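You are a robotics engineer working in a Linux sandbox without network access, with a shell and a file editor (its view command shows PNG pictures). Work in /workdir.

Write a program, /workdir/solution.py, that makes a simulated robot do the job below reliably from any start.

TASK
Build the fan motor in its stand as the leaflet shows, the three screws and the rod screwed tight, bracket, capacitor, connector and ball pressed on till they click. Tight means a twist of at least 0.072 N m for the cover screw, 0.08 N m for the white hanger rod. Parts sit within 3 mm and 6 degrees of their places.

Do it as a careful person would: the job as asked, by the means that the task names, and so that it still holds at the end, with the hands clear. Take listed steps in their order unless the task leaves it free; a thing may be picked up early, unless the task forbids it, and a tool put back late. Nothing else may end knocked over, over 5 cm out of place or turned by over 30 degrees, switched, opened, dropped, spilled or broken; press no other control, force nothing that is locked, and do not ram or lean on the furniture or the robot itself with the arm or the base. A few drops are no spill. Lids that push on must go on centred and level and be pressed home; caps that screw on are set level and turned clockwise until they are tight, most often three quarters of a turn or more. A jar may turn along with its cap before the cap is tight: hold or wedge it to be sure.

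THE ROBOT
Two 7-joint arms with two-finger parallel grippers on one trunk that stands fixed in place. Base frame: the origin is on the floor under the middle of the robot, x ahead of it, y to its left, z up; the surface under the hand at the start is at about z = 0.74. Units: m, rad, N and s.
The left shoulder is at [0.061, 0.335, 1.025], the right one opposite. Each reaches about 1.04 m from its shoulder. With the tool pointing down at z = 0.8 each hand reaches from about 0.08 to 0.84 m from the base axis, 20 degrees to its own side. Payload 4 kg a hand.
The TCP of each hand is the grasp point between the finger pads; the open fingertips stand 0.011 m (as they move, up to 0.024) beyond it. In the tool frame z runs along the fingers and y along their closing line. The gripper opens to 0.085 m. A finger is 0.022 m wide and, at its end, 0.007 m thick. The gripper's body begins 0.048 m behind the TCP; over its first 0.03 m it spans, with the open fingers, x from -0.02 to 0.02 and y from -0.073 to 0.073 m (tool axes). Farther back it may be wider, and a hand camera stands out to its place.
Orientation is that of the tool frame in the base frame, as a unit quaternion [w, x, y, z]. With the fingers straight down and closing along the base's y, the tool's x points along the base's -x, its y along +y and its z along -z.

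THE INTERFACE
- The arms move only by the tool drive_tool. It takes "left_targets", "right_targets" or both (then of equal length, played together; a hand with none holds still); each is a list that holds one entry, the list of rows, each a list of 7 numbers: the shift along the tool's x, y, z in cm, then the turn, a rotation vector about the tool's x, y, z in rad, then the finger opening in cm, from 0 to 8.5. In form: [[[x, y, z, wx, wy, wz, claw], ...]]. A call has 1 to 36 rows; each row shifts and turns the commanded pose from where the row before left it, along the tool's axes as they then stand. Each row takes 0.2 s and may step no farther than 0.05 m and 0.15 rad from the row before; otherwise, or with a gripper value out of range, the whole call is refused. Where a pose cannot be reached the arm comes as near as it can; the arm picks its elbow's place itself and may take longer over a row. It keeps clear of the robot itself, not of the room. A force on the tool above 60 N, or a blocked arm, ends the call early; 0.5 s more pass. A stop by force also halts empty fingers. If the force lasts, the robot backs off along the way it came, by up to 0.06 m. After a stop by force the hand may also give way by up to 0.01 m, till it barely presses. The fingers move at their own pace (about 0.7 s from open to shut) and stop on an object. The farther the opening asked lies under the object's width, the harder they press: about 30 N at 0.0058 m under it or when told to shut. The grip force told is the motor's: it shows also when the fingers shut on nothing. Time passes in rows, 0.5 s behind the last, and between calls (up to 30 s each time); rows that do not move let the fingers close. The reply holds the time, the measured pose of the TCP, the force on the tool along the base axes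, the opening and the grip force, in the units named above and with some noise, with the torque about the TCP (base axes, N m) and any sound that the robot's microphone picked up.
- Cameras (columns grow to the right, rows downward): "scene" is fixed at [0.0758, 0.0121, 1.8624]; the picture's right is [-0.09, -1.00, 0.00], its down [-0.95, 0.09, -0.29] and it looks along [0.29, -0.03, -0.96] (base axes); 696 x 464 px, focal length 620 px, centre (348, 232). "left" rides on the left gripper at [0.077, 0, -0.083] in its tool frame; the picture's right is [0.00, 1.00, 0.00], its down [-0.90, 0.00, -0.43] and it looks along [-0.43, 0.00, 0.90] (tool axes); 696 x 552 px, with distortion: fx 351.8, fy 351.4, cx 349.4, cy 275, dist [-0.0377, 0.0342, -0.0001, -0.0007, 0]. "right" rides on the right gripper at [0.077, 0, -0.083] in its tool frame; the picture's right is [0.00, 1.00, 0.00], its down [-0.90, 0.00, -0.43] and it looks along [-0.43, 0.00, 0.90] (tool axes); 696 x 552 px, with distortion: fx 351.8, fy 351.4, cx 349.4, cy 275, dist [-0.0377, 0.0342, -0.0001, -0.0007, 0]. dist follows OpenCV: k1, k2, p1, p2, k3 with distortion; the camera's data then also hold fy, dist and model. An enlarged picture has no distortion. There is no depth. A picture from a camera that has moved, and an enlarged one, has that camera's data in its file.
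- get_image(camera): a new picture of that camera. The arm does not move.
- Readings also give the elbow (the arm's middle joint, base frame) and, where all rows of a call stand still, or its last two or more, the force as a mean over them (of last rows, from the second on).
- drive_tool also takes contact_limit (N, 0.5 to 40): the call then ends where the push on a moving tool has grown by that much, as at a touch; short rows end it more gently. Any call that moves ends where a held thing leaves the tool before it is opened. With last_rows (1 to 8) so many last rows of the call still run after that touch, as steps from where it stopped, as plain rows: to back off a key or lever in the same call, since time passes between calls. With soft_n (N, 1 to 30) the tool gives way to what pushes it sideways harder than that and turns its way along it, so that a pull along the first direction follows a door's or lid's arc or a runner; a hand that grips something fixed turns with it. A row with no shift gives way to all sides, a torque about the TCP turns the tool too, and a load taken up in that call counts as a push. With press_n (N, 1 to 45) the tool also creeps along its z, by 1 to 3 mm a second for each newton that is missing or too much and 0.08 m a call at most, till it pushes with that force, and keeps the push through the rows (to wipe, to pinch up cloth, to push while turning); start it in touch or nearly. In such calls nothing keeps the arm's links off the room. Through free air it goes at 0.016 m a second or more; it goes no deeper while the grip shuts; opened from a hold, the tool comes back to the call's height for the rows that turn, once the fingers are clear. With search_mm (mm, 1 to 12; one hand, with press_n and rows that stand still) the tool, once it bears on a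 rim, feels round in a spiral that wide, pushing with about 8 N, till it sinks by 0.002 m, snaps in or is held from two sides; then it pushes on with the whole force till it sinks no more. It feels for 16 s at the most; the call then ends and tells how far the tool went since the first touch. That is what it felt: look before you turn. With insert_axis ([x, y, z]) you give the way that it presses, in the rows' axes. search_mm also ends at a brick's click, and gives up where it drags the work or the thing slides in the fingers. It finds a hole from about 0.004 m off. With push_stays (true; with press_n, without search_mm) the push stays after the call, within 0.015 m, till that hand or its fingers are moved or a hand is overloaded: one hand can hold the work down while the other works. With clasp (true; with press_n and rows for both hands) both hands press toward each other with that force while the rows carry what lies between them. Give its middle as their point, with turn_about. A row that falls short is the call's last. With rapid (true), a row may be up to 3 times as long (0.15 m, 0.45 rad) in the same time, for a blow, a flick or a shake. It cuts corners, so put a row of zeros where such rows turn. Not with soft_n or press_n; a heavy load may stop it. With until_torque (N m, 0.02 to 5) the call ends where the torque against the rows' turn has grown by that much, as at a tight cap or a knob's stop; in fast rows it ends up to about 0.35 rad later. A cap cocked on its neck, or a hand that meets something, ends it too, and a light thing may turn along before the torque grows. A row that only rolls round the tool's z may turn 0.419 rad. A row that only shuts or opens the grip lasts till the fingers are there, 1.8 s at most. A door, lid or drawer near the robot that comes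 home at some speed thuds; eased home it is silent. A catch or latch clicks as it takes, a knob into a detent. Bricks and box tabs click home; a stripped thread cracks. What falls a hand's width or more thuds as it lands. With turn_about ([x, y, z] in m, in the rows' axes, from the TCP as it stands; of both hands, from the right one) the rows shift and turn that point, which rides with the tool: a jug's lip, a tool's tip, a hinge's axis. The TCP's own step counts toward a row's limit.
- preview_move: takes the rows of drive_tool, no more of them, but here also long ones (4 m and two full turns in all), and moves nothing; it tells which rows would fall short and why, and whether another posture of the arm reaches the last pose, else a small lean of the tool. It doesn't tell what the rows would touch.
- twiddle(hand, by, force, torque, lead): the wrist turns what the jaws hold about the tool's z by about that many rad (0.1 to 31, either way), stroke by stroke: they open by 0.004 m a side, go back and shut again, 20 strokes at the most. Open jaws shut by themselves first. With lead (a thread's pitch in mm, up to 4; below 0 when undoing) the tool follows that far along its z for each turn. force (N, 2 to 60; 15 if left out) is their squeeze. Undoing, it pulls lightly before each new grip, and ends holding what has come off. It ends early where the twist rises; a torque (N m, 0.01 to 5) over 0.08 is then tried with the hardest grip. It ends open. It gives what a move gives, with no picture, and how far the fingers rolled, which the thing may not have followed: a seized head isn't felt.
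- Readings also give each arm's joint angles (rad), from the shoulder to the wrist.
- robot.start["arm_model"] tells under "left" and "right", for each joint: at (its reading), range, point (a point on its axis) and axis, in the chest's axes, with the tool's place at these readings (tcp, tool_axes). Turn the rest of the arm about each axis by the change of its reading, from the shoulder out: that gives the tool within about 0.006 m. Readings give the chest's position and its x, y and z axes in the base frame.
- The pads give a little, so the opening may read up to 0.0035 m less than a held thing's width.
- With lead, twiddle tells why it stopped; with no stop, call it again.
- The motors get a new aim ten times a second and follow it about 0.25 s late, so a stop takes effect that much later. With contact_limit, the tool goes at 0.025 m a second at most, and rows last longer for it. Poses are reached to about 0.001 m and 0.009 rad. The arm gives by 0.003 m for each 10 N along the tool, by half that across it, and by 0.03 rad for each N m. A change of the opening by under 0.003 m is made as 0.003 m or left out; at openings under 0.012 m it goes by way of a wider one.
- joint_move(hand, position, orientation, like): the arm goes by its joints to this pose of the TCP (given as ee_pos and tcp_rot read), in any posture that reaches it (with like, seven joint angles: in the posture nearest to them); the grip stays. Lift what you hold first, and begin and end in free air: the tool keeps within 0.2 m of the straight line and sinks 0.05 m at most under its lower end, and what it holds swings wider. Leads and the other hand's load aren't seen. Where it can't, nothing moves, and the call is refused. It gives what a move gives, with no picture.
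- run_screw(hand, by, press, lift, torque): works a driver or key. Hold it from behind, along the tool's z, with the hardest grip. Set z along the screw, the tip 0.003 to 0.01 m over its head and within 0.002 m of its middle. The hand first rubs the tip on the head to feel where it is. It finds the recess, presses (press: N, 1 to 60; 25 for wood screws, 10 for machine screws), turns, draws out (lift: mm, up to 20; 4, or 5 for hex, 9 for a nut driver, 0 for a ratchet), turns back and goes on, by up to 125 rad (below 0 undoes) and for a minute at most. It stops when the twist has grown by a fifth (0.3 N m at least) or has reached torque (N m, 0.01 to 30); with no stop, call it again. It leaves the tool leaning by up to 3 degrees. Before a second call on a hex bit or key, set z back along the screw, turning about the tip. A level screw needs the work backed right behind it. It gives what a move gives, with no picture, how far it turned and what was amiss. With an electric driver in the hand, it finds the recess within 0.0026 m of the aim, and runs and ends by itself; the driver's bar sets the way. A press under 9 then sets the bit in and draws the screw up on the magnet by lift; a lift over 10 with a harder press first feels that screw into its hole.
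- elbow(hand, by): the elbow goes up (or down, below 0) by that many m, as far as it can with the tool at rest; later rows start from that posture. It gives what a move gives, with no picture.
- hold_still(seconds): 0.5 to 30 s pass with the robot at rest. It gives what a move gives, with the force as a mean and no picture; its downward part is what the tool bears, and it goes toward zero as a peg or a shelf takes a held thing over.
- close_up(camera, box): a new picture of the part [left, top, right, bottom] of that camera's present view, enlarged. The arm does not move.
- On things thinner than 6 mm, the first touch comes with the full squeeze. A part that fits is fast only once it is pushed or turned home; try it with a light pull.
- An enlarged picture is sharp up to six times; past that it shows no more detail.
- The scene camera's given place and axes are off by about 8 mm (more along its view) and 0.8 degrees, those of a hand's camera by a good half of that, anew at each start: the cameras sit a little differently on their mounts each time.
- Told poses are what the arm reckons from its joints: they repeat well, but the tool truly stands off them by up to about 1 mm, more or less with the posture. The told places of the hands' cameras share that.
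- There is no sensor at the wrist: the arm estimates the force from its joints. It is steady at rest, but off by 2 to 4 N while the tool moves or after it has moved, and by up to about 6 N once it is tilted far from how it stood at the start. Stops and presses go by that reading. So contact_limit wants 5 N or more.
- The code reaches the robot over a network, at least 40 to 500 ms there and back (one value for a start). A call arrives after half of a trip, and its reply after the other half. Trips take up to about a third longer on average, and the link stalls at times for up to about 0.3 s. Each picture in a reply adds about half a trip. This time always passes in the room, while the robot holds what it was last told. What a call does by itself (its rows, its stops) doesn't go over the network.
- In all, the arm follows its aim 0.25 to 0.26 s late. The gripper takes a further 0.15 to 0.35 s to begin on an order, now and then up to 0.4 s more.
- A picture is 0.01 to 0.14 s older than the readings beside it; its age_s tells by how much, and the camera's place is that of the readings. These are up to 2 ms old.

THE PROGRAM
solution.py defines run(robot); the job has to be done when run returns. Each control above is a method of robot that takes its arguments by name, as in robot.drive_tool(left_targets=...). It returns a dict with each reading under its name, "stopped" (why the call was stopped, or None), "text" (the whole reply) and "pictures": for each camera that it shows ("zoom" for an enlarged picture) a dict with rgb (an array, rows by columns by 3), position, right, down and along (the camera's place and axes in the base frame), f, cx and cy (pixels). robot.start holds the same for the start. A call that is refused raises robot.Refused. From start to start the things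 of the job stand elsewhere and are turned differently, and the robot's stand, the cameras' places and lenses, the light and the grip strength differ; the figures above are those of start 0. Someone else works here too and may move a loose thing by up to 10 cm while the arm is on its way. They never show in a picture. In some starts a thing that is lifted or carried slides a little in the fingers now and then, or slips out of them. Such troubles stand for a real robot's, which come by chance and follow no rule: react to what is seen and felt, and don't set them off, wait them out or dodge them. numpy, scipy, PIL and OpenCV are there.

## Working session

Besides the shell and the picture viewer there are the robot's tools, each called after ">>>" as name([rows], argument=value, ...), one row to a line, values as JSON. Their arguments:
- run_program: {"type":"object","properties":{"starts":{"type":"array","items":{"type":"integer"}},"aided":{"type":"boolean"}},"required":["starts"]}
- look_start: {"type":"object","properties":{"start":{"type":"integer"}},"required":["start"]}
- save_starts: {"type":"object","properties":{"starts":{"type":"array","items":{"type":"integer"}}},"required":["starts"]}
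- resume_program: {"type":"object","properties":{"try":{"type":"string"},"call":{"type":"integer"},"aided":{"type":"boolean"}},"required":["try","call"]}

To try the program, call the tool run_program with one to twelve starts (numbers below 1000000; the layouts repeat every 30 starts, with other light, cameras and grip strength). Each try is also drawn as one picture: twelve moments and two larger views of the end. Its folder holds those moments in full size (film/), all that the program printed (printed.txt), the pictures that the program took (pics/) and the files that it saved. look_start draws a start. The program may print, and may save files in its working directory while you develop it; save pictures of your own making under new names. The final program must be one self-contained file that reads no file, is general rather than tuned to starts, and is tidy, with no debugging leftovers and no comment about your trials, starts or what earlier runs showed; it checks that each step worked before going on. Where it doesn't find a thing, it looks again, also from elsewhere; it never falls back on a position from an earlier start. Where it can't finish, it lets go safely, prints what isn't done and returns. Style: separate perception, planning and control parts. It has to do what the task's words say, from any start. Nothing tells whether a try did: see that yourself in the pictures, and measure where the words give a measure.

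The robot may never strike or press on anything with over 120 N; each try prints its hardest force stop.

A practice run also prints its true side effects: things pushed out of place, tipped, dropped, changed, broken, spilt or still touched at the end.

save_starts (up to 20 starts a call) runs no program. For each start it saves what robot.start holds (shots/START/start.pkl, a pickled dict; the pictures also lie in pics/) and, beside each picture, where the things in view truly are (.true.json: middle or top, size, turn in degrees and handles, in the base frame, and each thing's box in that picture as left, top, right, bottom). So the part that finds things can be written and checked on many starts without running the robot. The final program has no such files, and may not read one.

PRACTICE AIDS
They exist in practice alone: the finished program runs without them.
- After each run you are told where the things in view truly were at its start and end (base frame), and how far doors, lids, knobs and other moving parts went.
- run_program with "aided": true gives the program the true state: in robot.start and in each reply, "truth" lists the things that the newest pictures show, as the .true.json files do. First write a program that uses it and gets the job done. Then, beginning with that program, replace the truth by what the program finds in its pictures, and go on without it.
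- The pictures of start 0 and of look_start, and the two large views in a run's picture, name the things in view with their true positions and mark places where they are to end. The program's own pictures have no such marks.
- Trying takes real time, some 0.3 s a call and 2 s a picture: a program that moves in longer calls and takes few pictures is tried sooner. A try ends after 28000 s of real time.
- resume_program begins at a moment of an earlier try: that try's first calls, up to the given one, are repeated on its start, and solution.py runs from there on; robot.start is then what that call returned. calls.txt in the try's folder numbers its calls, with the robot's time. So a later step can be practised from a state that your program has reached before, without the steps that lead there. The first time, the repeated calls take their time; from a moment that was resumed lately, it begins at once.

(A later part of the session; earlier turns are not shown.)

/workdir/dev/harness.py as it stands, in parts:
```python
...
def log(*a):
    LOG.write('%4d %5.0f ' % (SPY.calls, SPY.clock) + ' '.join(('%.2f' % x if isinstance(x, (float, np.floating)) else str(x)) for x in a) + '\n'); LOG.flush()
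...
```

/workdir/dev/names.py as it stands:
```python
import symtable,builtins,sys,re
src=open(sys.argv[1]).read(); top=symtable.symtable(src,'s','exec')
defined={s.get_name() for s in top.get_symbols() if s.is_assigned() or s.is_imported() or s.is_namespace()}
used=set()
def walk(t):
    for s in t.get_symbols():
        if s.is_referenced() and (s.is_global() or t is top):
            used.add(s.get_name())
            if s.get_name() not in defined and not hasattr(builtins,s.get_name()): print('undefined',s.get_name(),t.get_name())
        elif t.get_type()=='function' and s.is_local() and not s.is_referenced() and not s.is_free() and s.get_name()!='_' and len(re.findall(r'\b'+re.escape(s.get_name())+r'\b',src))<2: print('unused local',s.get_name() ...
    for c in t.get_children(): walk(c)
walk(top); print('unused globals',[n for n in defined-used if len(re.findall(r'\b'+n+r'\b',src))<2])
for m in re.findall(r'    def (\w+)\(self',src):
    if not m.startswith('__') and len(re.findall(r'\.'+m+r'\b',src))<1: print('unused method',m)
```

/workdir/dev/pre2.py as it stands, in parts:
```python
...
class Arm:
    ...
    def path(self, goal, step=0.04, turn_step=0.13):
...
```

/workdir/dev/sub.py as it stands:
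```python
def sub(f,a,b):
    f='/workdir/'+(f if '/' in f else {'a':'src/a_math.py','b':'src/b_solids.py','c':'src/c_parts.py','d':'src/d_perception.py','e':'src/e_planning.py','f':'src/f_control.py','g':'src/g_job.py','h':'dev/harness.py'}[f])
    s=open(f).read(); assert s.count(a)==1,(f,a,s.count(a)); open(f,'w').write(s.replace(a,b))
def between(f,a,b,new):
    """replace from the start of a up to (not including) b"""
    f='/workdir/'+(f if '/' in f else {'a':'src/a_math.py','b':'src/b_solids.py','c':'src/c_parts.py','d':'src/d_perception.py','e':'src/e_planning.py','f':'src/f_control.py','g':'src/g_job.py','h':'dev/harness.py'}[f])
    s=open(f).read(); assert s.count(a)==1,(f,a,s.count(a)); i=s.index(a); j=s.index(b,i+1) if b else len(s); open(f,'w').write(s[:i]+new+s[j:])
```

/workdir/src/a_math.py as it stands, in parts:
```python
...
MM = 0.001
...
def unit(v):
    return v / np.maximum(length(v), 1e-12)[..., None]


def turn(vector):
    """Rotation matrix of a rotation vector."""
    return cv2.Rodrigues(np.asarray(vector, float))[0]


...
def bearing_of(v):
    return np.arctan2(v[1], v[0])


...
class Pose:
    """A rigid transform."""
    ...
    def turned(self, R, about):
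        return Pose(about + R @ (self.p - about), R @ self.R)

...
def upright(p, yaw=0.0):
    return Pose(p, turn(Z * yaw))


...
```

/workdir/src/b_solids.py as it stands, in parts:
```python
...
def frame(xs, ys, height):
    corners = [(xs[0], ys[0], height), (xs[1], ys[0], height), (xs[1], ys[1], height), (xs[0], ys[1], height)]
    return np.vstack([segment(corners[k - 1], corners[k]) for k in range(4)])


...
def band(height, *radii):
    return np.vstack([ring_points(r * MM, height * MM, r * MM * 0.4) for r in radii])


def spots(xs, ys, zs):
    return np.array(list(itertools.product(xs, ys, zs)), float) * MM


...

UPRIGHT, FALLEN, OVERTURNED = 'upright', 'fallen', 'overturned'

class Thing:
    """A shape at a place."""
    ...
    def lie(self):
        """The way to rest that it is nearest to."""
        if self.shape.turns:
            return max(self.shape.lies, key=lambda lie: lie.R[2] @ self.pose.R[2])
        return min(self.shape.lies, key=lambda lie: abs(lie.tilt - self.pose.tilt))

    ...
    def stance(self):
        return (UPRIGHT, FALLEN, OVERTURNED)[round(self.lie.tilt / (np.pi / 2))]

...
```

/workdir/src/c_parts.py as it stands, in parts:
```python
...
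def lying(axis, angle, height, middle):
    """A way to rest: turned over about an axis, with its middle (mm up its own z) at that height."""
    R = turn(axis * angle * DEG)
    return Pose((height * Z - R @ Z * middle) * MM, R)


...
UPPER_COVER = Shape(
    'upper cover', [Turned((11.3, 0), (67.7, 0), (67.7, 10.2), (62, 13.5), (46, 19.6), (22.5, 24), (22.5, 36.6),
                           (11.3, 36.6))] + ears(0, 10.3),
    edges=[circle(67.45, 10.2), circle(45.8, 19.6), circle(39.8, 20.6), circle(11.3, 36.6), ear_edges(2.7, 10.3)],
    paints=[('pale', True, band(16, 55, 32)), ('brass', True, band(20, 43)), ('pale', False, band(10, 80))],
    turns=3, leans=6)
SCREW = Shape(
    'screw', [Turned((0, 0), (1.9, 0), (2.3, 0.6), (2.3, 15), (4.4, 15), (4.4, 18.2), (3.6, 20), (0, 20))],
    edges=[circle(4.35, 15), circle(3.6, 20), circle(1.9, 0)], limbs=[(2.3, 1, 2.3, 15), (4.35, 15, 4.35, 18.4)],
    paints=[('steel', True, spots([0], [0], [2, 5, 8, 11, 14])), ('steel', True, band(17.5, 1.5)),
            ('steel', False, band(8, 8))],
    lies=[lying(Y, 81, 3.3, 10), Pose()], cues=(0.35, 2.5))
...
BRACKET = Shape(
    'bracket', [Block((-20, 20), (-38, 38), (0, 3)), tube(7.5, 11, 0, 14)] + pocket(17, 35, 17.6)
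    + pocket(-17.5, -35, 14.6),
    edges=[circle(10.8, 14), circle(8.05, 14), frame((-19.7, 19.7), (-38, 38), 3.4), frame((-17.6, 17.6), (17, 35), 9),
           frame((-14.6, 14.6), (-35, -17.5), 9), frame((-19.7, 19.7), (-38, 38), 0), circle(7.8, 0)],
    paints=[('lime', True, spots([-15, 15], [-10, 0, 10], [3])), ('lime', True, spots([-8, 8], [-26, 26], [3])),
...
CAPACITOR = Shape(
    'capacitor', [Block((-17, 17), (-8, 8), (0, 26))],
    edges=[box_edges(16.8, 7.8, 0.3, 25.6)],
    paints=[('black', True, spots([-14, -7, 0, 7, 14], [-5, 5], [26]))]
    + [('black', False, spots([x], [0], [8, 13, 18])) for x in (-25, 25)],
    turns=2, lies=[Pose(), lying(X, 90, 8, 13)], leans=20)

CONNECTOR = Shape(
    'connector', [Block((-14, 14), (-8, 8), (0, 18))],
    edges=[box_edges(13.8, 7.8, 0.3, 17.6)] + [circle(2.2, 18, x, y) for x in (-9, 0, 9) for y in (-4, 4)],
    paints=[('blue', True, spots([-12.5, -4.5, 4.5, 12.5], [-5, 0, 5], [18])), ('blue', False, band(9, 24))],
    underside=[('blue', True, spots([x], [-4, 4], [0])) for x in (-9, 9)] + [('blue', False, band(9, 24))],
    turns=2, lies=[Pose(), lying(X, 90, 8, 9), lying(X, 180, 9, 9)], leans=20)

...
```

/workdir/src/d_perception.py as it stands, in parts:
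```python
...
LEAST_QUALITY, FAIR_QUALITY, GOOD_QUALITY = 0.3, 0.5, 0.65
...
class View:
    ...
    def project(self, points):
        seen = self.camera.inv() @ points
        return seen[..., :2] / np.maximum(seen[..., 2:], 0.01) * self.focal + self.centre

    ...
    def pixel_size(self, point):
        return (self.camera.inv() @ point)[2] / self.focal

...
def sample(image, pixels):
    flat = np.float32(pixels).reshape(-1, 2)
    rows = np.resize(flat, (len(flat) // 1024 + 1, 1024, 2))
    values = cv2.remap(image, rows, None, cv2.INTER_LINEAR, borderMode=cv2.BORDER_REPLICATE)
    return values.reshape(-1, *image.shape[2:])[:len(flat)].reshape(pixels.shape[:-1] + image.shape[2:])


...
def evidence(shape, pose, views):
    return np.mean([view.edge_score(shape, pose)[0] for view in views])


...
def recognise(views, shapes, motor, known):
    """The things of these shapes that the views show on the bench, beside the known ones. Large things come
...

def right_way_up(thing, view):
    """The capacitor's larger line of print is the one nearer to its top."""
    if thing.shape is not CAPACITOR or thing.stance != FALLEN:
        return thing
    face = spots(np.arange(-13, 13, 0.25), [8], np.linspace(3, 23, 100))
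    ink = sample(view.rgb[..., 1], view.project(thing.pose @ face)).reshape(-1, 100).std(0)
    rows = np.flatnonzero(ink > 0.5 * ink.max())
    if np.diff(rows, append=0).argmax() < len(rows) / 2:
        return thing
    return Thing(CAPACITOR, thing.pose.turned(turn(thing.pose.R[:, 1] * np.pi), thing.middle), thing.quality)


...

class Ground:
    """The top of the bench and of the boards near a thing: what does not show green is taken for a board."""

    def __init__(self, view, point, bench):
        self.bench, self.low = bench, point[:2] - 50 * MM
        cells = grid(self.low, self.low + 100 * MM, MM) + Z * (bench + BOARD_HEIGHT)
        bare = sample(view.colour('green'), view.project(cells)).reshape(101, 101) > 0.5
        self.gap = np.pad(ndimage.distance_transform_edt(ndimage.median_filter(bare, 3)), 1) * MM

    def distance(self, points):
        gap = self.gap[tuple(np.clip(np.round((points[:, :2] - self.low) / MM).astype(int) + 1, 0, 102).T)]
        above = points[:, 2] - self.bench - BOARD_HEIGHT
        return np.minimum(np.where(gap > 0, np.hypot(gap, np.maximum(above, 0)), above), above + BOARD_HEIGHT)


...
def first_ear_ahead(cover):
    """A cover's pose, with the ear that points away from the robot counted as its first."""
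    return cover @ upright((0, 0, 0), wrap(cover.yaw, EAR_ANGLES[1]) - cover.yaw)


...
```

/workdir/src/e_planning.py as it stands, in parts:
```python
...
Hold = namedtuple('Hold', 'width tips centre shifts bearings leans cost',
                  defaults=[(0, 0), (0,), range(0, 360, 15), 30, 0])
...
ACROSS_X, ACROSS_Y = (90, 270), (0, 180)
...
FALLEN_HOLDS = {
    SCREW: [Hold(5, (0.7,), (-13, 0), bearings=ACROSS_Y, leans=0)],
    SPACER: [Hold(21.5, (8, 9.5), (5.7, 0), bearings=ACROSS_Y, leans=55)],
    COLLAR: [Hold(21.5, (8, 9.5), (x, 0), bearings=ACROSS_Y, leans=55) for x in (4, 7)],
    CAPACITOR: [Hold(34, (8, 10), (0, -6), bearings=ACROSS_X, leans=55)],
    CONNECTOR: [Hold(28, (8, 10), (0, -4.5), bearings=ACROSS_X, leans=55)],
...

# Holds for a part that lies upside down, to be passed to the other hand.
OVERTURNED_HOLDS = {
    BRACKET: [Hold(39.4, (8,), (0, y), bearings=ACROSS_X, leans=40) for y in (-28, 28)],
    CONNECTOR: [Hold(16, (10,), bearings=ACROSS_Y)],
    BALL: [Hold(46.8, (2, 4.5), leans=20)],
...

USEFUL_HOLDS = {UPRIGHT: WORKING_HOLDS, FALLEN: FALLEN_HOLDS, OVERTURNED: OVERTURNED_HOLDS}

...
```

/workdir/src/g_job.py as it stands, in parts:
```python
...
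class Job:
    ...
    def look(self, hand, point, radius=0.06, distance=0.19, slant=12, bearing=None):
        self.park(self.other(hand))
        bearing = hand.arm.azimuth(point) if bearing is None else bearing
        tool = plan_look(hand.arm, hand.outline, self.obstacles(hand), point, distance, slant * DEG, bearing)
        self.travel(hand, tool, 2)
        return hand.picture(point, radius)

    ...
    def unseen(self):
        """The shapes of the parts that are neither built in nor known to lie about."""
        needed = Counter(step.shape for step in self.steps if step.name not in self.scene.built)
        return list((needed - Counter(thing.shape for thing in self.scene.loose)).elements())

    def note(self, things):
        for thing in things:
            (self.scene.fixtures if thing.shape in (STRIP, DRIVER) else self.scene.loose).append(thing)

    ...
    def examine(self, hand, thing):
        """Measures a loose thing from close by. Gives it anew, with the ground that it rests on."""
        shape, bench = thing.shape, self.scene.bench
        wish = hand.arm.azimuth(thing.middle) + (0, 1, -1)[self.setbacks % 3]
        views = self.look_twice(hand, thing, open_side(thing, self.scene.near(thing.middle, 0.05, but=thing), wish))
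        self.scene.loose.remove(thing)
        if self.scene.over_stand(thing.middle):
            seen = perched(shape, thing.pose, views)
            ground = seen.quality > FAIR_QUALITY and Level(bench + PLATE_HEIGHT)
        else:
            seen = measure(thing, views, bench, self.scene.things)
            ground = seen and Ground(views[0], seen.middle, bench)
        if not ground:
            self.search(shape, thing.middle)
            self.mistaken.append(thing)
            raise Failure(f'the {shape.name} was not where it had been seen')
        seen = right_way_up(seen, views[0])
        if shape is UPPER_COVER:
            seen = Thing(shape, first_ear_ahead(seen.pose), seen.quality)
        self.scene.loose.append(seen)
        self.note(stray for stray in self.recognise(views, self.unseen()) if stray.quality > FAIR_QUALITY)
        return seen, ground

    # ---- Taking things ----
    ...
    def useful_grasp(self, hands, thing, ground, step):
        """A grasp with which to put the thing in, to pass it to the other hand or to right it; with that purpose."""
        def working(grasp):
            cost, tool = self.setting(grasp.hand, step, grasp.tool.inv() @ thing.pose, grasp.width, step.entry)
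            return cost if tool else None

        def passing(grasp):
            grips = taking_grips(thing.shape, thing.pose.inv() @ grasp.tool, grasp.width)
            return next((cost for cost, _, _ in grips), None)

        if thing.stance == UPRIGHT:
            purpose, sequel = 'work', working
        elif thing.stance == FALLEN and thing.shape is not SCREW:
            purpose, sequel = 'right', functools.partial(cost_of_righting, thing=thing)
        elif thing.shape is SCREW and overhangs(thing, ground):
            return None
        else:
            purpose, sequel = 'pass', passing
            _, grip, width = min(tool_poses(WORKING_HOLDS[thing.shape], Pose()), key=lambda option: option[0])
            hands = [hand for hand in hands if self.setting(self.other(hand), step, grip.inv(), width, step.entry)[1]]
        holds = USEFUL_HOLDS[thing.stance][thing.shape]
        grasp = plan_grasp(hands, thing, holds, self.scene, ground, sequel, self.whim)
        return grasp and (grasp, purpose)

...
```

View /tmp/m.png

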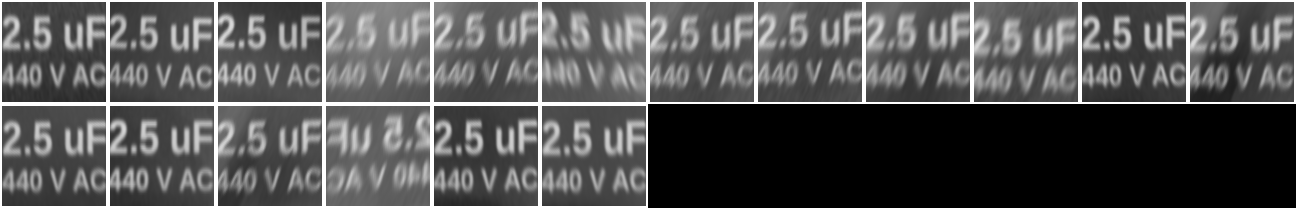

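```bash
cd /workdir; python3 - <<'P'
import sys
sys.path.insert(0,'dev')
from sub import *
between('d',"def right_way_up","class Ground:",'''def turned_over(thing, axis, angle):
    """A box that is the same after a half turn about its z, turned about one of its own axes."""
    pose = thing.pose.turned(turn(thing.pose.R @ axis * angle), thing.middle)
    twins = (Thing(thing.shape, pose @ upright((0, 0, 0), yaw), thing.quality) for yaw in (0, np.pi))
    return max(twins, key=lambda twin: twin.lie.R[2] @ twin.pose.R[2])


def facing(view, thing, normal):
    """How squarely a view shows the face of a thing that has this normal in the thing's frame."""
    return unit(view.camera.p - thing.middle) @ thing.pose.R @ normal


def turned_by_its_print(thing, views):
    """The capacitor's larger line of print is the one nearer to its top."""
    view, side = max(itertools.product(views, (-1, 1)), key=lambda pair: facing(pair[0], thing, pair[1] * Y))
    face = spots(np.arange(-13, 13, 0.25), [8 * side], np.linspace(3, 23, 100))
    ink = sample(view.rgb[..., 1], view.project(thing.pose @ face)).reshape(-1, 100).std(0)
    rows = np.flatnonzero(ink > 0.5 * ink.max())
    return thing if np.diff(rows, append=0).argmax() < len(rows) / 2 else turned_over(thing, Y, np.pi)


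def turned_by_its_contacts(thing, views):
    """The connector's long faces differ only in the contacts on its top, which are specks that are less blue than
    their surroundings. Where the views show none, the top is a face that they do not show."""
    face = spots(np.arange(-11, 12), np.arange(-6, 7), [18])

    def contacts(trial):
        view = max(views, key=lambda view: facing(view, trial, Z))
        if facing(view, trial, Z) < 0.25:
            return 0.06 + 0.01 * evidence(CONNECTOR, trial.pose, views)
        blueness = cv2.GaussianBlur(np.log((view.rgb[..., 2] + 8) / (view.rgb[..., 0] + 8)), (0, 0), 1)
        patch = np.ones((int(5.5 * MM / view.pixel_size(trial.middle)),) * 2, np.uint8)
        specks = np.float32(cv2.morphologyEx(blueness, cv2.MORPH_BLACKHAT, patch) > 0.35)
        return sample(specks, view.project(trial.pose @ face)).mean()

    return max((turned_over(thing, X, k * np.pi / 2) for k in range(4)), key=contacts)


''')
sub('b',"UPRIGHT, FALLEN, OVERTURNED = 'upright', 'fallen', 'overturned'","UPRIGHT, FALLEN, OVERTURNED, ON_END = 'upright', 'fallen', 'overturned', 'on end'")
sub('b',"""        return (UPRIGHT, FALLEN, OVERTURNED)[round""","""        if self.shape.turns and abs(self.lie.R[2, 0]) > 0.9:
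            return ON_END
        return (UPRIGHT, FALLEN, OVERTURNED)[round""")
sub('c',"""    turns=2, lies=[Pose(), lying(X, 90, 8, 13)], leans=20)""","""    underside=[('black', True, spots([-14, -7, 0, 7, 14], [-5, 5], [0])), ('black', False, band(13, 28))],
    turns=2, lies=[Pose(), lying(X, 90, 8, 13), lying(X, 180, 13, 13), lying(Y, 90, 17, 13)], leans=20)""")
sub('c',"lying(X, 90, 8, 9), lying(X, 180, 9, 9)]","lying(X, 90, 8, 9), lying(X, 180, 9, 9), lying(Y, 90, 14, 9)]")
sub('e',"""# Holds for a part that lies upside down, to be passed to the other hand.
OVERTURNED_HOLDS = {
    BRACKET: [Hold(39.4, (8,), (0, y), bearings=ACROSS_X, leans=40) for y in (-28, 28)],
""","""ON_END_HOLDS = {
    CAPACITOR: [Hold(16, (16, 20), (6, 0), bearings=ACROSS_Y, leans=55)],
    CONNECTOR: [Hold(16, (12, 16), (4.5, 0), bearings=ACROSS_Y, leans=55)],
}

# Holds for a part that lies upside down, to be passed to the other hand.
OVERTURNED_HOLDS = {
    BRACKET: [Hold(39.4, (8,), (0, y), bearings=ACROSS_X, leans=40) for y in (-28, 28)],
    CAPACITOR: [Hold(16, (16,), bearings=ACROSS_Y)],
""")
sub('e',"FALLEN: FALLEN_HOLDS, OVERTURNED","FALLEN: FALLEN_HOLDS, ON_END: ON_END_HOLDS, OVERTURNED")
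sub('g',"elif thing.stance == FALLEN and thing.shape is not SCREW:","elif thing.stance in (FALLEN, ON_END) and thing.shape is not SCREW:")
sub('g',"""        seen = right_way_up(seen, views[0])
        if shape is UPPER_COVER:
            seen = Thing(shape, first_ear_ahead(seen.pose), seen.quality)
        self.scene.loose.append(seen)
        self.note(stray for stray in self.recognise(views, self.unseen()) if stray.quality > FAIR_QUALITY)
        return seen, ground
""","""        seen = self.oriented(hand, seen, views)
        self.scene.loose.append(seen)
        self.note(stray for stray in self.recognise(views, self.unseen()) if stray.quality > FAIR_QUALITY)
        return seen, ground

    def oriented(self, hand, thing, views):
        \"\"\"Settles what a thing's outline leaves open: which ear is its first, or which face its top. A box that may
        have tumbled is looked at from two sides for that.\"\"\"
        shape, pose = thing.shape, thing.pose
        if shape is UPPER_COVER:
            return Thing(shape, first_ear_ahead(pose), thing.quality)
        if shape is CAPACITOR and thing.stance == FALLEN:
            return turned_by_its_print(thing, views)
        if shape in (CAPACITOR, CONNECTOR) and (thing.stance != UPRIGHT or self.setbacks):
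            sides = [self.look(hand, thing.middle, slant=32, bearing=bearing_of(pose.R @ (Y + Z) * side))
                     for side in (-1, 1)]
            return (turned_by_its_print if shape is CAPACITOR else turned_by_its_contacts)(thing, views + sides)
        return thing
""")
P
grep -n "right_way_up" -r src dev/*.py; cat dev/harness.py | head -150; cat dev/ev.py | tail -25
```

```text
dev/final_039.py:958:def right_way_up(thing, view):
dev/final_039.py:2148:        seen = right_way_up(seen, views[0])


# ---------------- development harness (not part of the final program) ----------------
import pickle, time, traceback, os, glob
np.set_printoptions(precision=1, suppress=True, linewidth=200)
DEV = dict(skip=[], until=None)
#OPTIONS
class Spy:
    def __init__(s, robot): s.r = robot; s.start = robot.start; s.Refused = robot.Refused; s.truth = None; s.calls = 0; s.clock = robot.start.get('clock', 0); s.hist = []
    def __getattr__(s, n):
        def f(**k):
            s.calls += 1
            r = getattr(s.r, n)(**k)
            if r.get('truth'): s.truth = r['truth']['things'] if isinstance(r['truth'], dict) else r['truth']
            s.clock = r.get('clock', s.clock)
            if n != 'close_up': pickle.dump((s.calls, n, k, {x: y for x, y in r.items() if x.startswith(('left', 'right'))}), JOINTS); JOINTS.flush()
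            extra = [l for l in r['text'].split('\n') if l.startswith('heard')]
            if r.get('stopped') and 'as much as was asked' not in r['stopped']: extra.append(r['stopped'][:170])
            if n == 'twiddle': extra += [l for l in r['text'].split('\n') if l.startswith(('fingers rolled', 'strokes', 'stopped'))]
            if n == 'elbow': extra.append('elbow')
            if extra: log('!!', n, extra)
            return r
        return f
SPY = None; LOG = open('log.txt', 'w'); PICS = []
def log(*a):
    LOG.write('%4d %5.0f ' % (SPY.calls, SPY.clock) + ' '.join(('%.2f' % x if isinstance(x, (float, np.floating)) else str(x)) for x in a) + '\n'); LOG.flush()
class V(np.ndarray):
    def __str__(s): return '(' + ' '.join('%.1f' % x for x in np.ravel(s)) + ')'
    __format__ = lambda s, f: str(s)
def mm(p): return np.round(np.asarray(p) * 1e3, 1).view(V)
def deg(p): return 'tilt %.1f yaw %.1f' % (p.tilt / DEG, p.yaw / DEG)
REC = open('rec.pkl', 'wb'); JOINTS = open('joints.pkl', 'wb')
def overlay(tag, view, *things):
    pickle.dump(dict(tag=tag, at=SPY.calls, call=view.call, camera=(view.camera.p, view.camera.R), white=view.white, things=[(s.name, p.p, p.R) for s, p in things], blinds=[(t.shape.name, t.pose.p, t.pose.R, getattr(t.shape, 'opening', 0)) for t in view.blinds], truth=SPY.truth), REC); REC.flush()
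    im = np.ascontiguousarray(view.rgb[:, :, ::-1]).astype(np.uint8)
    for (shape, pose), col in zip(things, [(0, 0, 255), (0, 255, 0), (255, 0, 0)] * 9):
        for u in view.project(view.outline(shape, pose)[0]): cv2.circle(im, (int(np.clip(u[0], -999, 2999) * 16), int(np.clip(u[1], -999, 2999) * 16)), 14, col, -1, cv2.LINE_AA, 4)
    cv2.putText(im, '%d %s' % (SPY.calls, tag), (4, 24), 0, 0.8, (0, 255, 255), 2)
    os.makedirs('ov', exist_ok=True); PICS.append(0); cv2.imwrite('ov/%04d_%03d_%s.jpg' % (SPY.calls, len(PICS), tag.replace(' ', '_')), im)
def truth_of(thing):
    key = thing.shape.name.split()[-1]
    c = [o for o in SPY.truth or [] if key in o['name']]
    if not c: return ''
    o = min(c, key=lambda o: np.linalg.norm(np.array(o['centre']) - thing.middle))
    return 'truth d%s t%s y%s' % (mm(thing.middle - o['centre']), o['tilt'], o['yaw'])
def after(owner, name, hook):
    d = owner if isinstance(owner, dict) else None
    old = d[name] if d else getattr(owner, name)
    def new(*a, **k):
        r = old(*a, **k)
        try: hook(r, *a, **k)
        except Exception: log('hook', name, traceback.format_exc()[-300:])
        return r
    d.__setitem__(name, new) if d else setattr(owner, name, new)
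G = globals(); LAST = {}
after(G, 'gripper_shape', lambda r, o: setattr(r, 'opening', o))
after(Job, 'look_twice', lambda r, *a: LAST.update(views=r))
def _cal(r, job, hand): log('calibrated', hand.name, mm(hand.camera_error.p), mm(turn_vector(hand.camera_error.R)), 'motor', mm(job.scene.motor.p), deg(job.scene.motor), 'bias', mm(hand.bias), 'miss', LAST['miss'] * 1e3, 'n', LAST['n'], 'white', hand.white * 100)
after(G, 'calibrate', lambda r, v, *a: LAST.update(miss=r[2], n=len(v)))
after(Job, 'calibrate', _cal)
def _rec(r, views, shapes, *a):
    log('recognised', len(r), 'of', len(shapes), ' '.join('%s %.2f %d,%d;' % (t.shape.name, t.quality, *(t.middle[:2] * 1e3)) for t in r))
    if len(r) < len(shapes) or len(shapes) < 3:
        for v in views[:8]: v.explain([]); overlay('survey', v, *[(t.shape, t.pose) for t in r])
after(G, 'recognise', _rec)
def _ex(r, job, hand, thing):
    log('examined', hand.name, thing.shape.name, 'q', r[0].quality, mm(r[0].middle), deg(r[0].pose), 'moved', mm(r[0].middle - thing.middle), truth_of(r[0]))
    for v in LAST['views']: overlay('examine', v, (thing.shape, r[0].pose))
after(Job, 'examine', _ex)
def _cg(r, job, hands, thing, *a):
    g = r[0]
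    if not g: return log('no grasp')
    c = thing.footing.inv() @ g.tool
    log('grasp', r[1], g.hand.name, 'in footing', mm(c.p), 'lean %.0f' % (angle_between(c.axis, -Z) / DEG), 'tilt %.0f' % (angle_between(g.tool.axis, -Z) / DEG), 'roll %.0f' % (g.hand.arm.roll(g.tool) / DEG), 'open', mm(g.opening))
after(Job, 'choose_grasp', _cg)
def _fit(r, shape, pose, views, reach=0, leeway=None, axes=None):
    if sys._getframe(2).f_code.co_name == 'pick':
        log('hover', mm(r.p - pose.p), 'edge', views[0].edge_score(shape, r)[0]); overlay('hover', views[0], (shape, r))
    if sys._getframe(2).f_code.co_name == 'fitted' and sys._getframe(3).f_code.co_name == 'inspect': LAST['seen'] = r
import sys
after(G, 'fit', _fit)
after(Job, 'pick', lambda r, job, g, t: log('picked', 'opening', mm(g.hand.opening), 'in hand', mm(g.hand.load.pose.p), 'grip', float(g.hand.reading('gripper_force'))))
after(Job, 'sink', lambda r, job, h, d: log('  sank', h.name, 'left', mm(r), 'at', mm(h.pose.p), 'F', h.reading('force')))
after(Hand, 'picture', lambda r, *a: setattr(r, 'call', SPY.calls))
def _mv(r, h, *a, **k):
    if DEV.get('moves'): log('    moved', h.name, mm(h.aim.p), 'res', mm(h.pose.p - h.aim.p), mm(turn_vector(h.pose.R @ h.aim.R.T)))
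after(Hand, 'move', _mv); after(Hand, 'feel', _mv); after(Hand, 'swing_to', _mv)
def _hp(r, thing, tool, views):
    LAST['hviews'] = views; LAST['hedges'] = [round(float(v.edge_score(thing.shape, r)[0]), 2) for v in views]
after(G, 'held_pose', _hp)
_regard = Job.regard
def regard(job, hand):
    old = hand.load.pose; before = hand.carried; r = _regard(job, hand); new = hand.load.pose; s = LAST['spot']; V = LAST['hviews']
    log('  regard', hand.load.shape.name, 'shift', mm(new @ hand.load.shape.middle - old @ hand.load.shape.middle), 'turn %.1f' % (turn_vector(new.R @ old.R.T)[1] / DEG), 'edges', LAST['hedges'],
        'spot', mm((s.middle - before.middle) @ hand.pose.R), (turn_vector(s.pose.R @ before.pose.R.T) @ hand.pose.R / DEG).view(globals()['V']), 'q', float(s.quality),
        'eye %s' % ('%.0f' % (wrap(bearing_of(V[1].camera.p - before.middle) - lean_and_bearing(hand.pose)[1]) / DEG) if len(V) > 1 else None), truth_of(hand.carried))
    for v in V: overlay('regard', v, (hand.load.shape, hand.carried.pose)); 
    pickle.dump(dict(tag='held', at=SPY.calls, tool=(hand.pose.p, hand.pose.R), before=(before.shape.name, before.pose.p, before.pose.R)), REC)
    return r
Job.regard = regard
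_rem = Job.remeasure
def remeasure(job, name, views, *a, **k):
    old = job.scene.built[name]; _rem(job, name, views, *a, **k); new = job.scene.built[name]
    if sys._getframe(1).f_code.co_name != 'inspect': log('  remeasured', name, mm(new.pose.p - old.pose.p), deg(new.pose), 'edges', [round(float(v.edge_score(new.shape, new.pose)[0]), 2) for v in views])
    for v in views: overlay('mate ' + name, v, (new.shape, new.pose))
Job.remeasure = remeasure
def _spot(r, shape, guess, views, *a):
    LAST['spot'] = r
    if sys._getframe(2).f_code.co_name == 'held_pose': return
    log('  spotted', mm(r.pose.p - guess.p), turn_vector(r.pose.R @ guess.R.T) / DEG, [round(float(v.edge_score(shape, r.pose)[0]), 2) for v in views], truth_of(r))
    for v in views: overlay('spot', v, (shape, r.pose))
after(G, 'spot', _spot)
after(Job, 'lower', lambda r, *a: log('  over seat', mm(r)))
after(Job, 'lay_down', lambda r, job, *a: log('laid down', mm(job.scene.loose[-1].middle), deg(job.scene.loose[-1].pose)))
after(Hand, 'follow', lambda r, h, g, *a: r or log('  MISSED aim', h.name, mm(g.p), mm(h.pose.p - g.p), h.reading('joint angles')))
after(Hand, 'push', lambda r, h, f, s=(): log('  pushed', f, len(s) and (mm(s[1]), mm(s[-1])), mm(h.pose.p), 'F', h.reading('force'), h.link.snapped))
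after(Job, 'gauge', lambda r, job, step, *a: log('  gauged', mm(r)))
def peek(h):
    if not DEV.get('peek'): return ''
    h.picture(h.pose @ (Z * 0.024), 0.03); c = [o for o in SPY.truth or [] if o['name'] in ('cover screw', 'white hanger rod')]
    return [(o['centre'], o['yaw']) for o in c if length(np.array(o['centre'][:2]) - h.pose.p[:2]) < 0.015]
after(Hand, 'twiddle', lambda r, h, *a: log('  twiddled', r, a, mm(h.pose.p), 'bearing %.0f' % (lean_and_bearing(h.pose)[1] / DEG), mm(h.opening), peek(h)))
after(Job, 'nip_screw', lambda r, job, h, *a: log('  nipped', r, peek(h)))
def _lk(r, s, a, b): log('  likeness', float(r)); overlay('head', a, (SCREW, s)); overlay('head', b)
after(G, 'likeness', _lk)
after(Job, 'wind_screw', lambda r, job, h, t, f, l, turns: log('  wound', turns, 'first %.0f last %.0f' % (f / DEG, l / DEG), peek(h)))
after(Job, 'drag', lambda r, job, *a: log('dragged', mm(job.scene.loose[-1].middle)))
after(Hand, 'swing_to', lambda r, h, *a: log('  swung', h.name, mm(h.pose.p), h.reading('joint angles')))
after(Job, 'pass_over', lambda r, *a: log('passed; in hand', mm(r.load.pose.p), 'opening', mm(r.opening)))
def _ins(r, job, step):
    t = job.scene.built[step.name]; V = LAST['views']; s = fit(step.shape, t.pose, V, 2 * MM); e = lambda p: [round(float(v.edge_score(step.shape, p)[0]), 2) for v in V]
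    log('inspect', step.name, 'miss', mm(t.pose.p - seat_of(step, job.scene).p), e(t.pose), 'free', mm(s.p - t.pose.p), 'tilt %.1f' % (s.tilt / DEG), e(s), 'yaw %.1f' % (t.pose.yaw / DEG), truth_of(t))
after(Job, 'inspect', _ins)
_print = print
def print(*a): log('PRINT', *a, '' if isinstance(sys.exc_info()[1], Failure) else traceback.format_exc()); _print(*a)
SHAPES = {s.name: s for s in list(G.values()) if isinstance(s, Shape)}
def freeze(job):
    th = lambda t: (t.shape.name, t.pose.p, t.pose.R, t.quality)
    sc = job.scene
    return dict(motor=(sc.motor.p, sc.motor.R), loose=[th(t) for t in sc.loose], fixtures=[th(t) for t in sc.fixtures], built={k: th(t) for k, t in sc.built.items()},
                hands=[(h.bias, h.camera_error.p, h.camera_error.R, h.white, h.aim.p, h.aim.R, h.claw) for h in job.hands], calls=SPY.calls, start={k: (v if k != 'pictures' else {n: dict(p, rgb=p['rgb'][:, :, :1] * 0) for n, p in v.items()}) for k, v in SPY.start.items()}, readings={k: v for k, v in job.link.readings.items() if k != 'pictures'})
def thaw(job, d):
    th = lambda x: Thing(SHAPES[x[0]], Pose(x[1], x[2]), x[3]); sc = job.scene
    job.note_motor(Pose(*d['motor'])); sc.loose = [th(x) for x in d['loose']]; sc.fixtures = [th(x) for x in d['fixtures']]; sc.built = {k: th(x) for k, x in d['built'].items()}
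    job.link.readings = d['readings']
    for h, x in zip(job.hands, d['hands']): h.bias = x[0]; h.camera_error = Pose(x[1], x[2]); h.white = x[3]; h.aim = Pose(x[4], x[5]); h.claw = x[6]
    if abs(NOW['clock'] - d['readings']['clock']) > 2:
        job.link.readings = NOW
        for h in job.hands: h.aim = h.pose; h.claw = h.opening
_work, _set_up, _run = Job.work, Job.set_up, run
    for k,(name,make) in enumerate(cases()):
        if k%n!=part or (len(sys.argv)>3 and not any(name.endswith(a) for a in sys.argv[3:])): continue
        V,motor,T=make(); t0=time.process_time(); org=motor.p-[.0178,.007,.781]
        found=recognise(V,[s.shape for s in leaflet_steps()]+[STRIP,DRIVER],motor,[Thing(LOWER_COVER,motor)])
        out=[]
        for o in T:
            sh=NAMES.get(o['name']); c=np.array(o['centre'])
            if sh is None or sh is DRIVER: continue
            if sh is UPPER_COVER: c=c-[.01,0,0]
            m=[t for t in found if t.shape is sh and np.linalg.norm((t.middle-c)[:2])<0.012]
            if m: Q[sh.name].append(m[0].quality); m[0].ok=True
            else:
                out.append(f'MISS {sh.name} {np.round((c-org)*1e3)} t{o["tilt"]}')
                v=min(V,key=lambda v:np.abs((v.project(c)-v.size/2)/v.size).max()); v.explain([]); ims.append(draw(v,sh,Pose(c-sh.middle),crop=2,txt=f'{name[9:]} miss {sh.name}'))
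        for t in found:
            r=t.middle-org
            if t.shape is STRIP and length(r[:2]-[-.112,-.183])<.005 or t.shape is DRIVER and length(r[:2]-[-.055,-.257])<.015: Q[t.shape.name].append(t.quality)
            elif not hasattr(t,'ok'):
                out.append(f'FALSE {t.shape.name} {np.round(r*1e3)} {t.quality:.2f}')
                v=min(V,key=lambda v:np.abs((v.project(t.middle)-v.size/2)/v.size).max()); v.explain([]); ims.append(draw(v,t.shape,t.pose,crop=2,txt=f'{name[9:]} false {t.shape.name}'))
        out+=[f'NO {s.name}' for s in(STRIP,DRIVER) if not any(t.shape is s for t in found)]
        print(name,'%.0fs'%(time.process_time()-t0),'; '.join(out),flush=True)
    for k,v in Q.items(): print(k,np.sort(v)[:4],'med %.2f'%np.median(v),end=' | ')
    import resource; print('rss',resource.getrusage(resource.RUSAGE_SELF).ru_maxrss//1000)
    if ims: montage(ims[:18],6,f'/tmp/m{part+1}.png')
```

```bash
cd /workdir; ls; ls src dev; cmp solution.py dev/final_039.py && echo same; cat src/*.py > /tmp/sol.py; python3 dev/names.py /tmp/sol.py; awk 'length>120' /tmp/sol.py | wc -l; wc -l /tmp/sol.py solution.py; diff <(cat solution.py) /tmp/sol.py | head -300
```

```text
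dev
mont.py
pics
runs
shots
solution.py
src
start0
tab.py
tab.txt
tab2.py
dev:
ana0.py
arm1.py
arm2.py
base0.py
cal.pkl
cal0.py
cal1.py
cal2.py
cal3.py
calL.pkl
calR.pkl
close.py
col.py
dry.py
ev.py
exset.py
final_039.py
geo.py
harness.py
jl.py
kin.py
last.py
lg
lib.py
m.py
mech.py
mk.sh
names.py
off.py
ov.py
plain.py
pre2.py
prof.py
prof2.py
rad.py
raw.py
rect.py
resurvey.py
scenes
scr.py
show.py
stand.py
sub.py
surv.py
t_collect.py
x_twid.py
x_twist.py

src:
a_math.py
b_solids.py
c_parts.py
d_perception.py
e_planning.py
f_control.py
g_job.py
same
unused globals ['run']
0
  2684 /tmp/sol.py
  2637 solution.py
  5321 total
306c306
< UPRIGHT, FALLEN, OVERTURNED = 'upright', 'fallen', 'overturned'
---
> UPRIGHT, FALLEN, OVERTURNED, ON_END = 'upright', 'fallen', 'overturned', 'on end'
335a336,337
>         if self.shape.turns and abs(self.lie.R[2, 0]) > 0.9:
>             return ON_END
439c441,442
<     turns=2, lies=[Pose(), lying(X, 90, 8, 13)], leans=20)
---
>     underside=[('black', True, spots([-14, -7, 0, 7, 14], [-5, 5], [0])), ('black', False, band(13, 28))],
>     turns=2, lies=[Pose(), lying(X, 90, 8, 13), lying(X, 180, 13, 13), lying(Y, 90, 17, 13)], leans=20)
446c449
<     turns=2, lies=[Pose(), lying(X, 90, 8, 9), lying(X, 180, 9, 9)], leans=20)
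---
>     turns=2, lies=[Pose(), lying(X, 90, 8, 9), lying(X, 180, 9, 9), lying(Y, 90, 14, 9)], leans=20)
958c961,973
< def right_way_up(thing, view):
---
> def turned_over(thing, axis, angle):
>     """A box that is the same after a half turn about its z, turned about one of its own axes."""
>     pose = thing.pose.turned(turn(thing.pose.R @ axis * angle), thing.middle)
>     twins = (Thing(thing.shape, pose @ upright((0, 0, 0), yaw), thing.quality) for yaw in (0, np.pi))
>     return max(twins, key=lambda twin: twin.lie.R[2] @ twin.pose.R[2])
> 
> 
> def facing(view, thing, normal):
>     """How squarely a view shows the face of a thing that has this normal in the thing's frame."""
>     return unit(view.camera.p - thing.middle) @ thing.pose.R @ normal
> 
> 
> def turned_by_its_print(thing, views):
960,962c975,976
<     if thing.shape is not CAPACITOR or thing.stance != FALLEN:
<         return thing
<     face = spots(np.arange(-13, 13, 0.25), [8], np.linspace(3, 23, 100))
---
>     view, side = max(itertools.product(views, (-1, 1)), key=lambda pair: facing(pair[0], thing, pair[1] * Y))
>     face = spots(np.arange(-13, 13, 0.25), [8 * side], np.linspace(3, 23, 100))
965,967c979,996
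<     if np.diff(rows, append=0).argmax() < len(rows) / 2:
<         return thing
<     return Thing(CAPACITOR, thing.pose.turned(turn(thing.pose.R[:, 1] * np.pi), thing.middle), thing.quality)
---
>     return thing if np.diff(rows, append=0).argmax() < len(rows) / 2 else turned_over(thing, Y, np.pi)
> 
> 
> def turned_by_its_contacts(thing, views):
>     """The connector's long faces differ only in the contacts on its top, which are specks that are less blue than
>     their surroundings. Where the views show none, the top is a face that they do not show."""
>     face = spots(np.arange(-11, 12), np.arange(-6, 7), [18])
> 
>     def contacts(trial):
>         view = max(views, key=lambda view: facing(view, trial, Z))
>         if facing(view, trial, Z) < 0.25:
>             return 0.06 + 0.01 * evidence(CONNECTOR, trial.pose, views)
>         blueness = cv2.GaussianBlur(np.log((view.rgb[..., 2] + 8) / (view.rgb[..., 0] + 8)), (0, 0), 1)
>         patch = np.ones((int(5.5 * MM / view.pixel_size(trial.middle)),) * 2, np.uint8)
>         specks = np.float32(cv2.morphologyEx(blueness, cv2.MORPH_BLACKHAT, patch) > 0.35)
>         return sample(specks, view.project(trial.pose @ face)).mean()
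> 
>     return max((turned_over(thing, X, k * np.pi / 2) for k in range(4)), key=contacts)
1348a1378,1382
> ON_END_HOLDS = {
>     CAPACITOR: [Hold(16, (16, 20), (6, 0), bearings=ACROSS_Y, leans=55)],
>     CONNECTOR: [Hold(16, (12, 16), (4.5, 0), bearings=ACROSS_Y, leans=55)],
> }
> 
1351a1386
>     CAPACITOR: [Hold(16, (16,), bearings=ACROSS_Y)],
1356c1391
< USEFUL_HOLDS = {UPRIGHT: WORKING_HOLDS, FALLEN: FALLEN_HOLDS, OVERTURNED: OVERTURNED_HOLDS}
---
> USEFUL_HOLDS = {UPRIGHT: WORKING_HOLDS, FALLEN: FALLEN_HOLDS, ON_END: ON_END_HOLDS, OVERTURNED: OVERTURNED_HOLDS}
2148,2150c2183
<         seen = right_way_up(seen, views[0])
<         if shape is UPPER_COVER:
<             seen = Thing(shape, first_ear_ahead(seen.pose), seen.quality)
---
>         seen = self.oriented(hand, seen, views)
2154a2188,2201
>     def oriented(self, hand, thing, views):
>         """Settles what a thing's outline leaves open: which ear is its first, or which face its top. A box that may
>         have tumbled is looked at from two sides for that."""
>         shape, pose = thing.shape, thing.pose
>         if shape is UPPER_COVER:
>             return Thing(shape, first_ear_ahead(pose), thing.quality)
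>         if shape is CAPACITOR and thing.stance == FALLEN:
>             return turned_by_its_print(thing, views)
>         if shape in (CAPACITOR, CONNECTOR) and (thing.stance != UPRIGHT or self.setbacks):
>             sides = [self.look(hand, thing.middle, slant=32, bearing=bearing_of(pose.R @ (Y + Z) * side))
>                      for side in (-1, 1)]
>             return (turned_by_its_print if shape is CAPACITOR else turned_by_its_contacts)(thing, views + sides)
>         return thing
> 
2205c2252
<         elif thing.stance == FALLEN and thing.shape is not SCREW:
---
>         elif thing.stance in (FALLEN, ON_END) and thing.shape is not SCREW:
```

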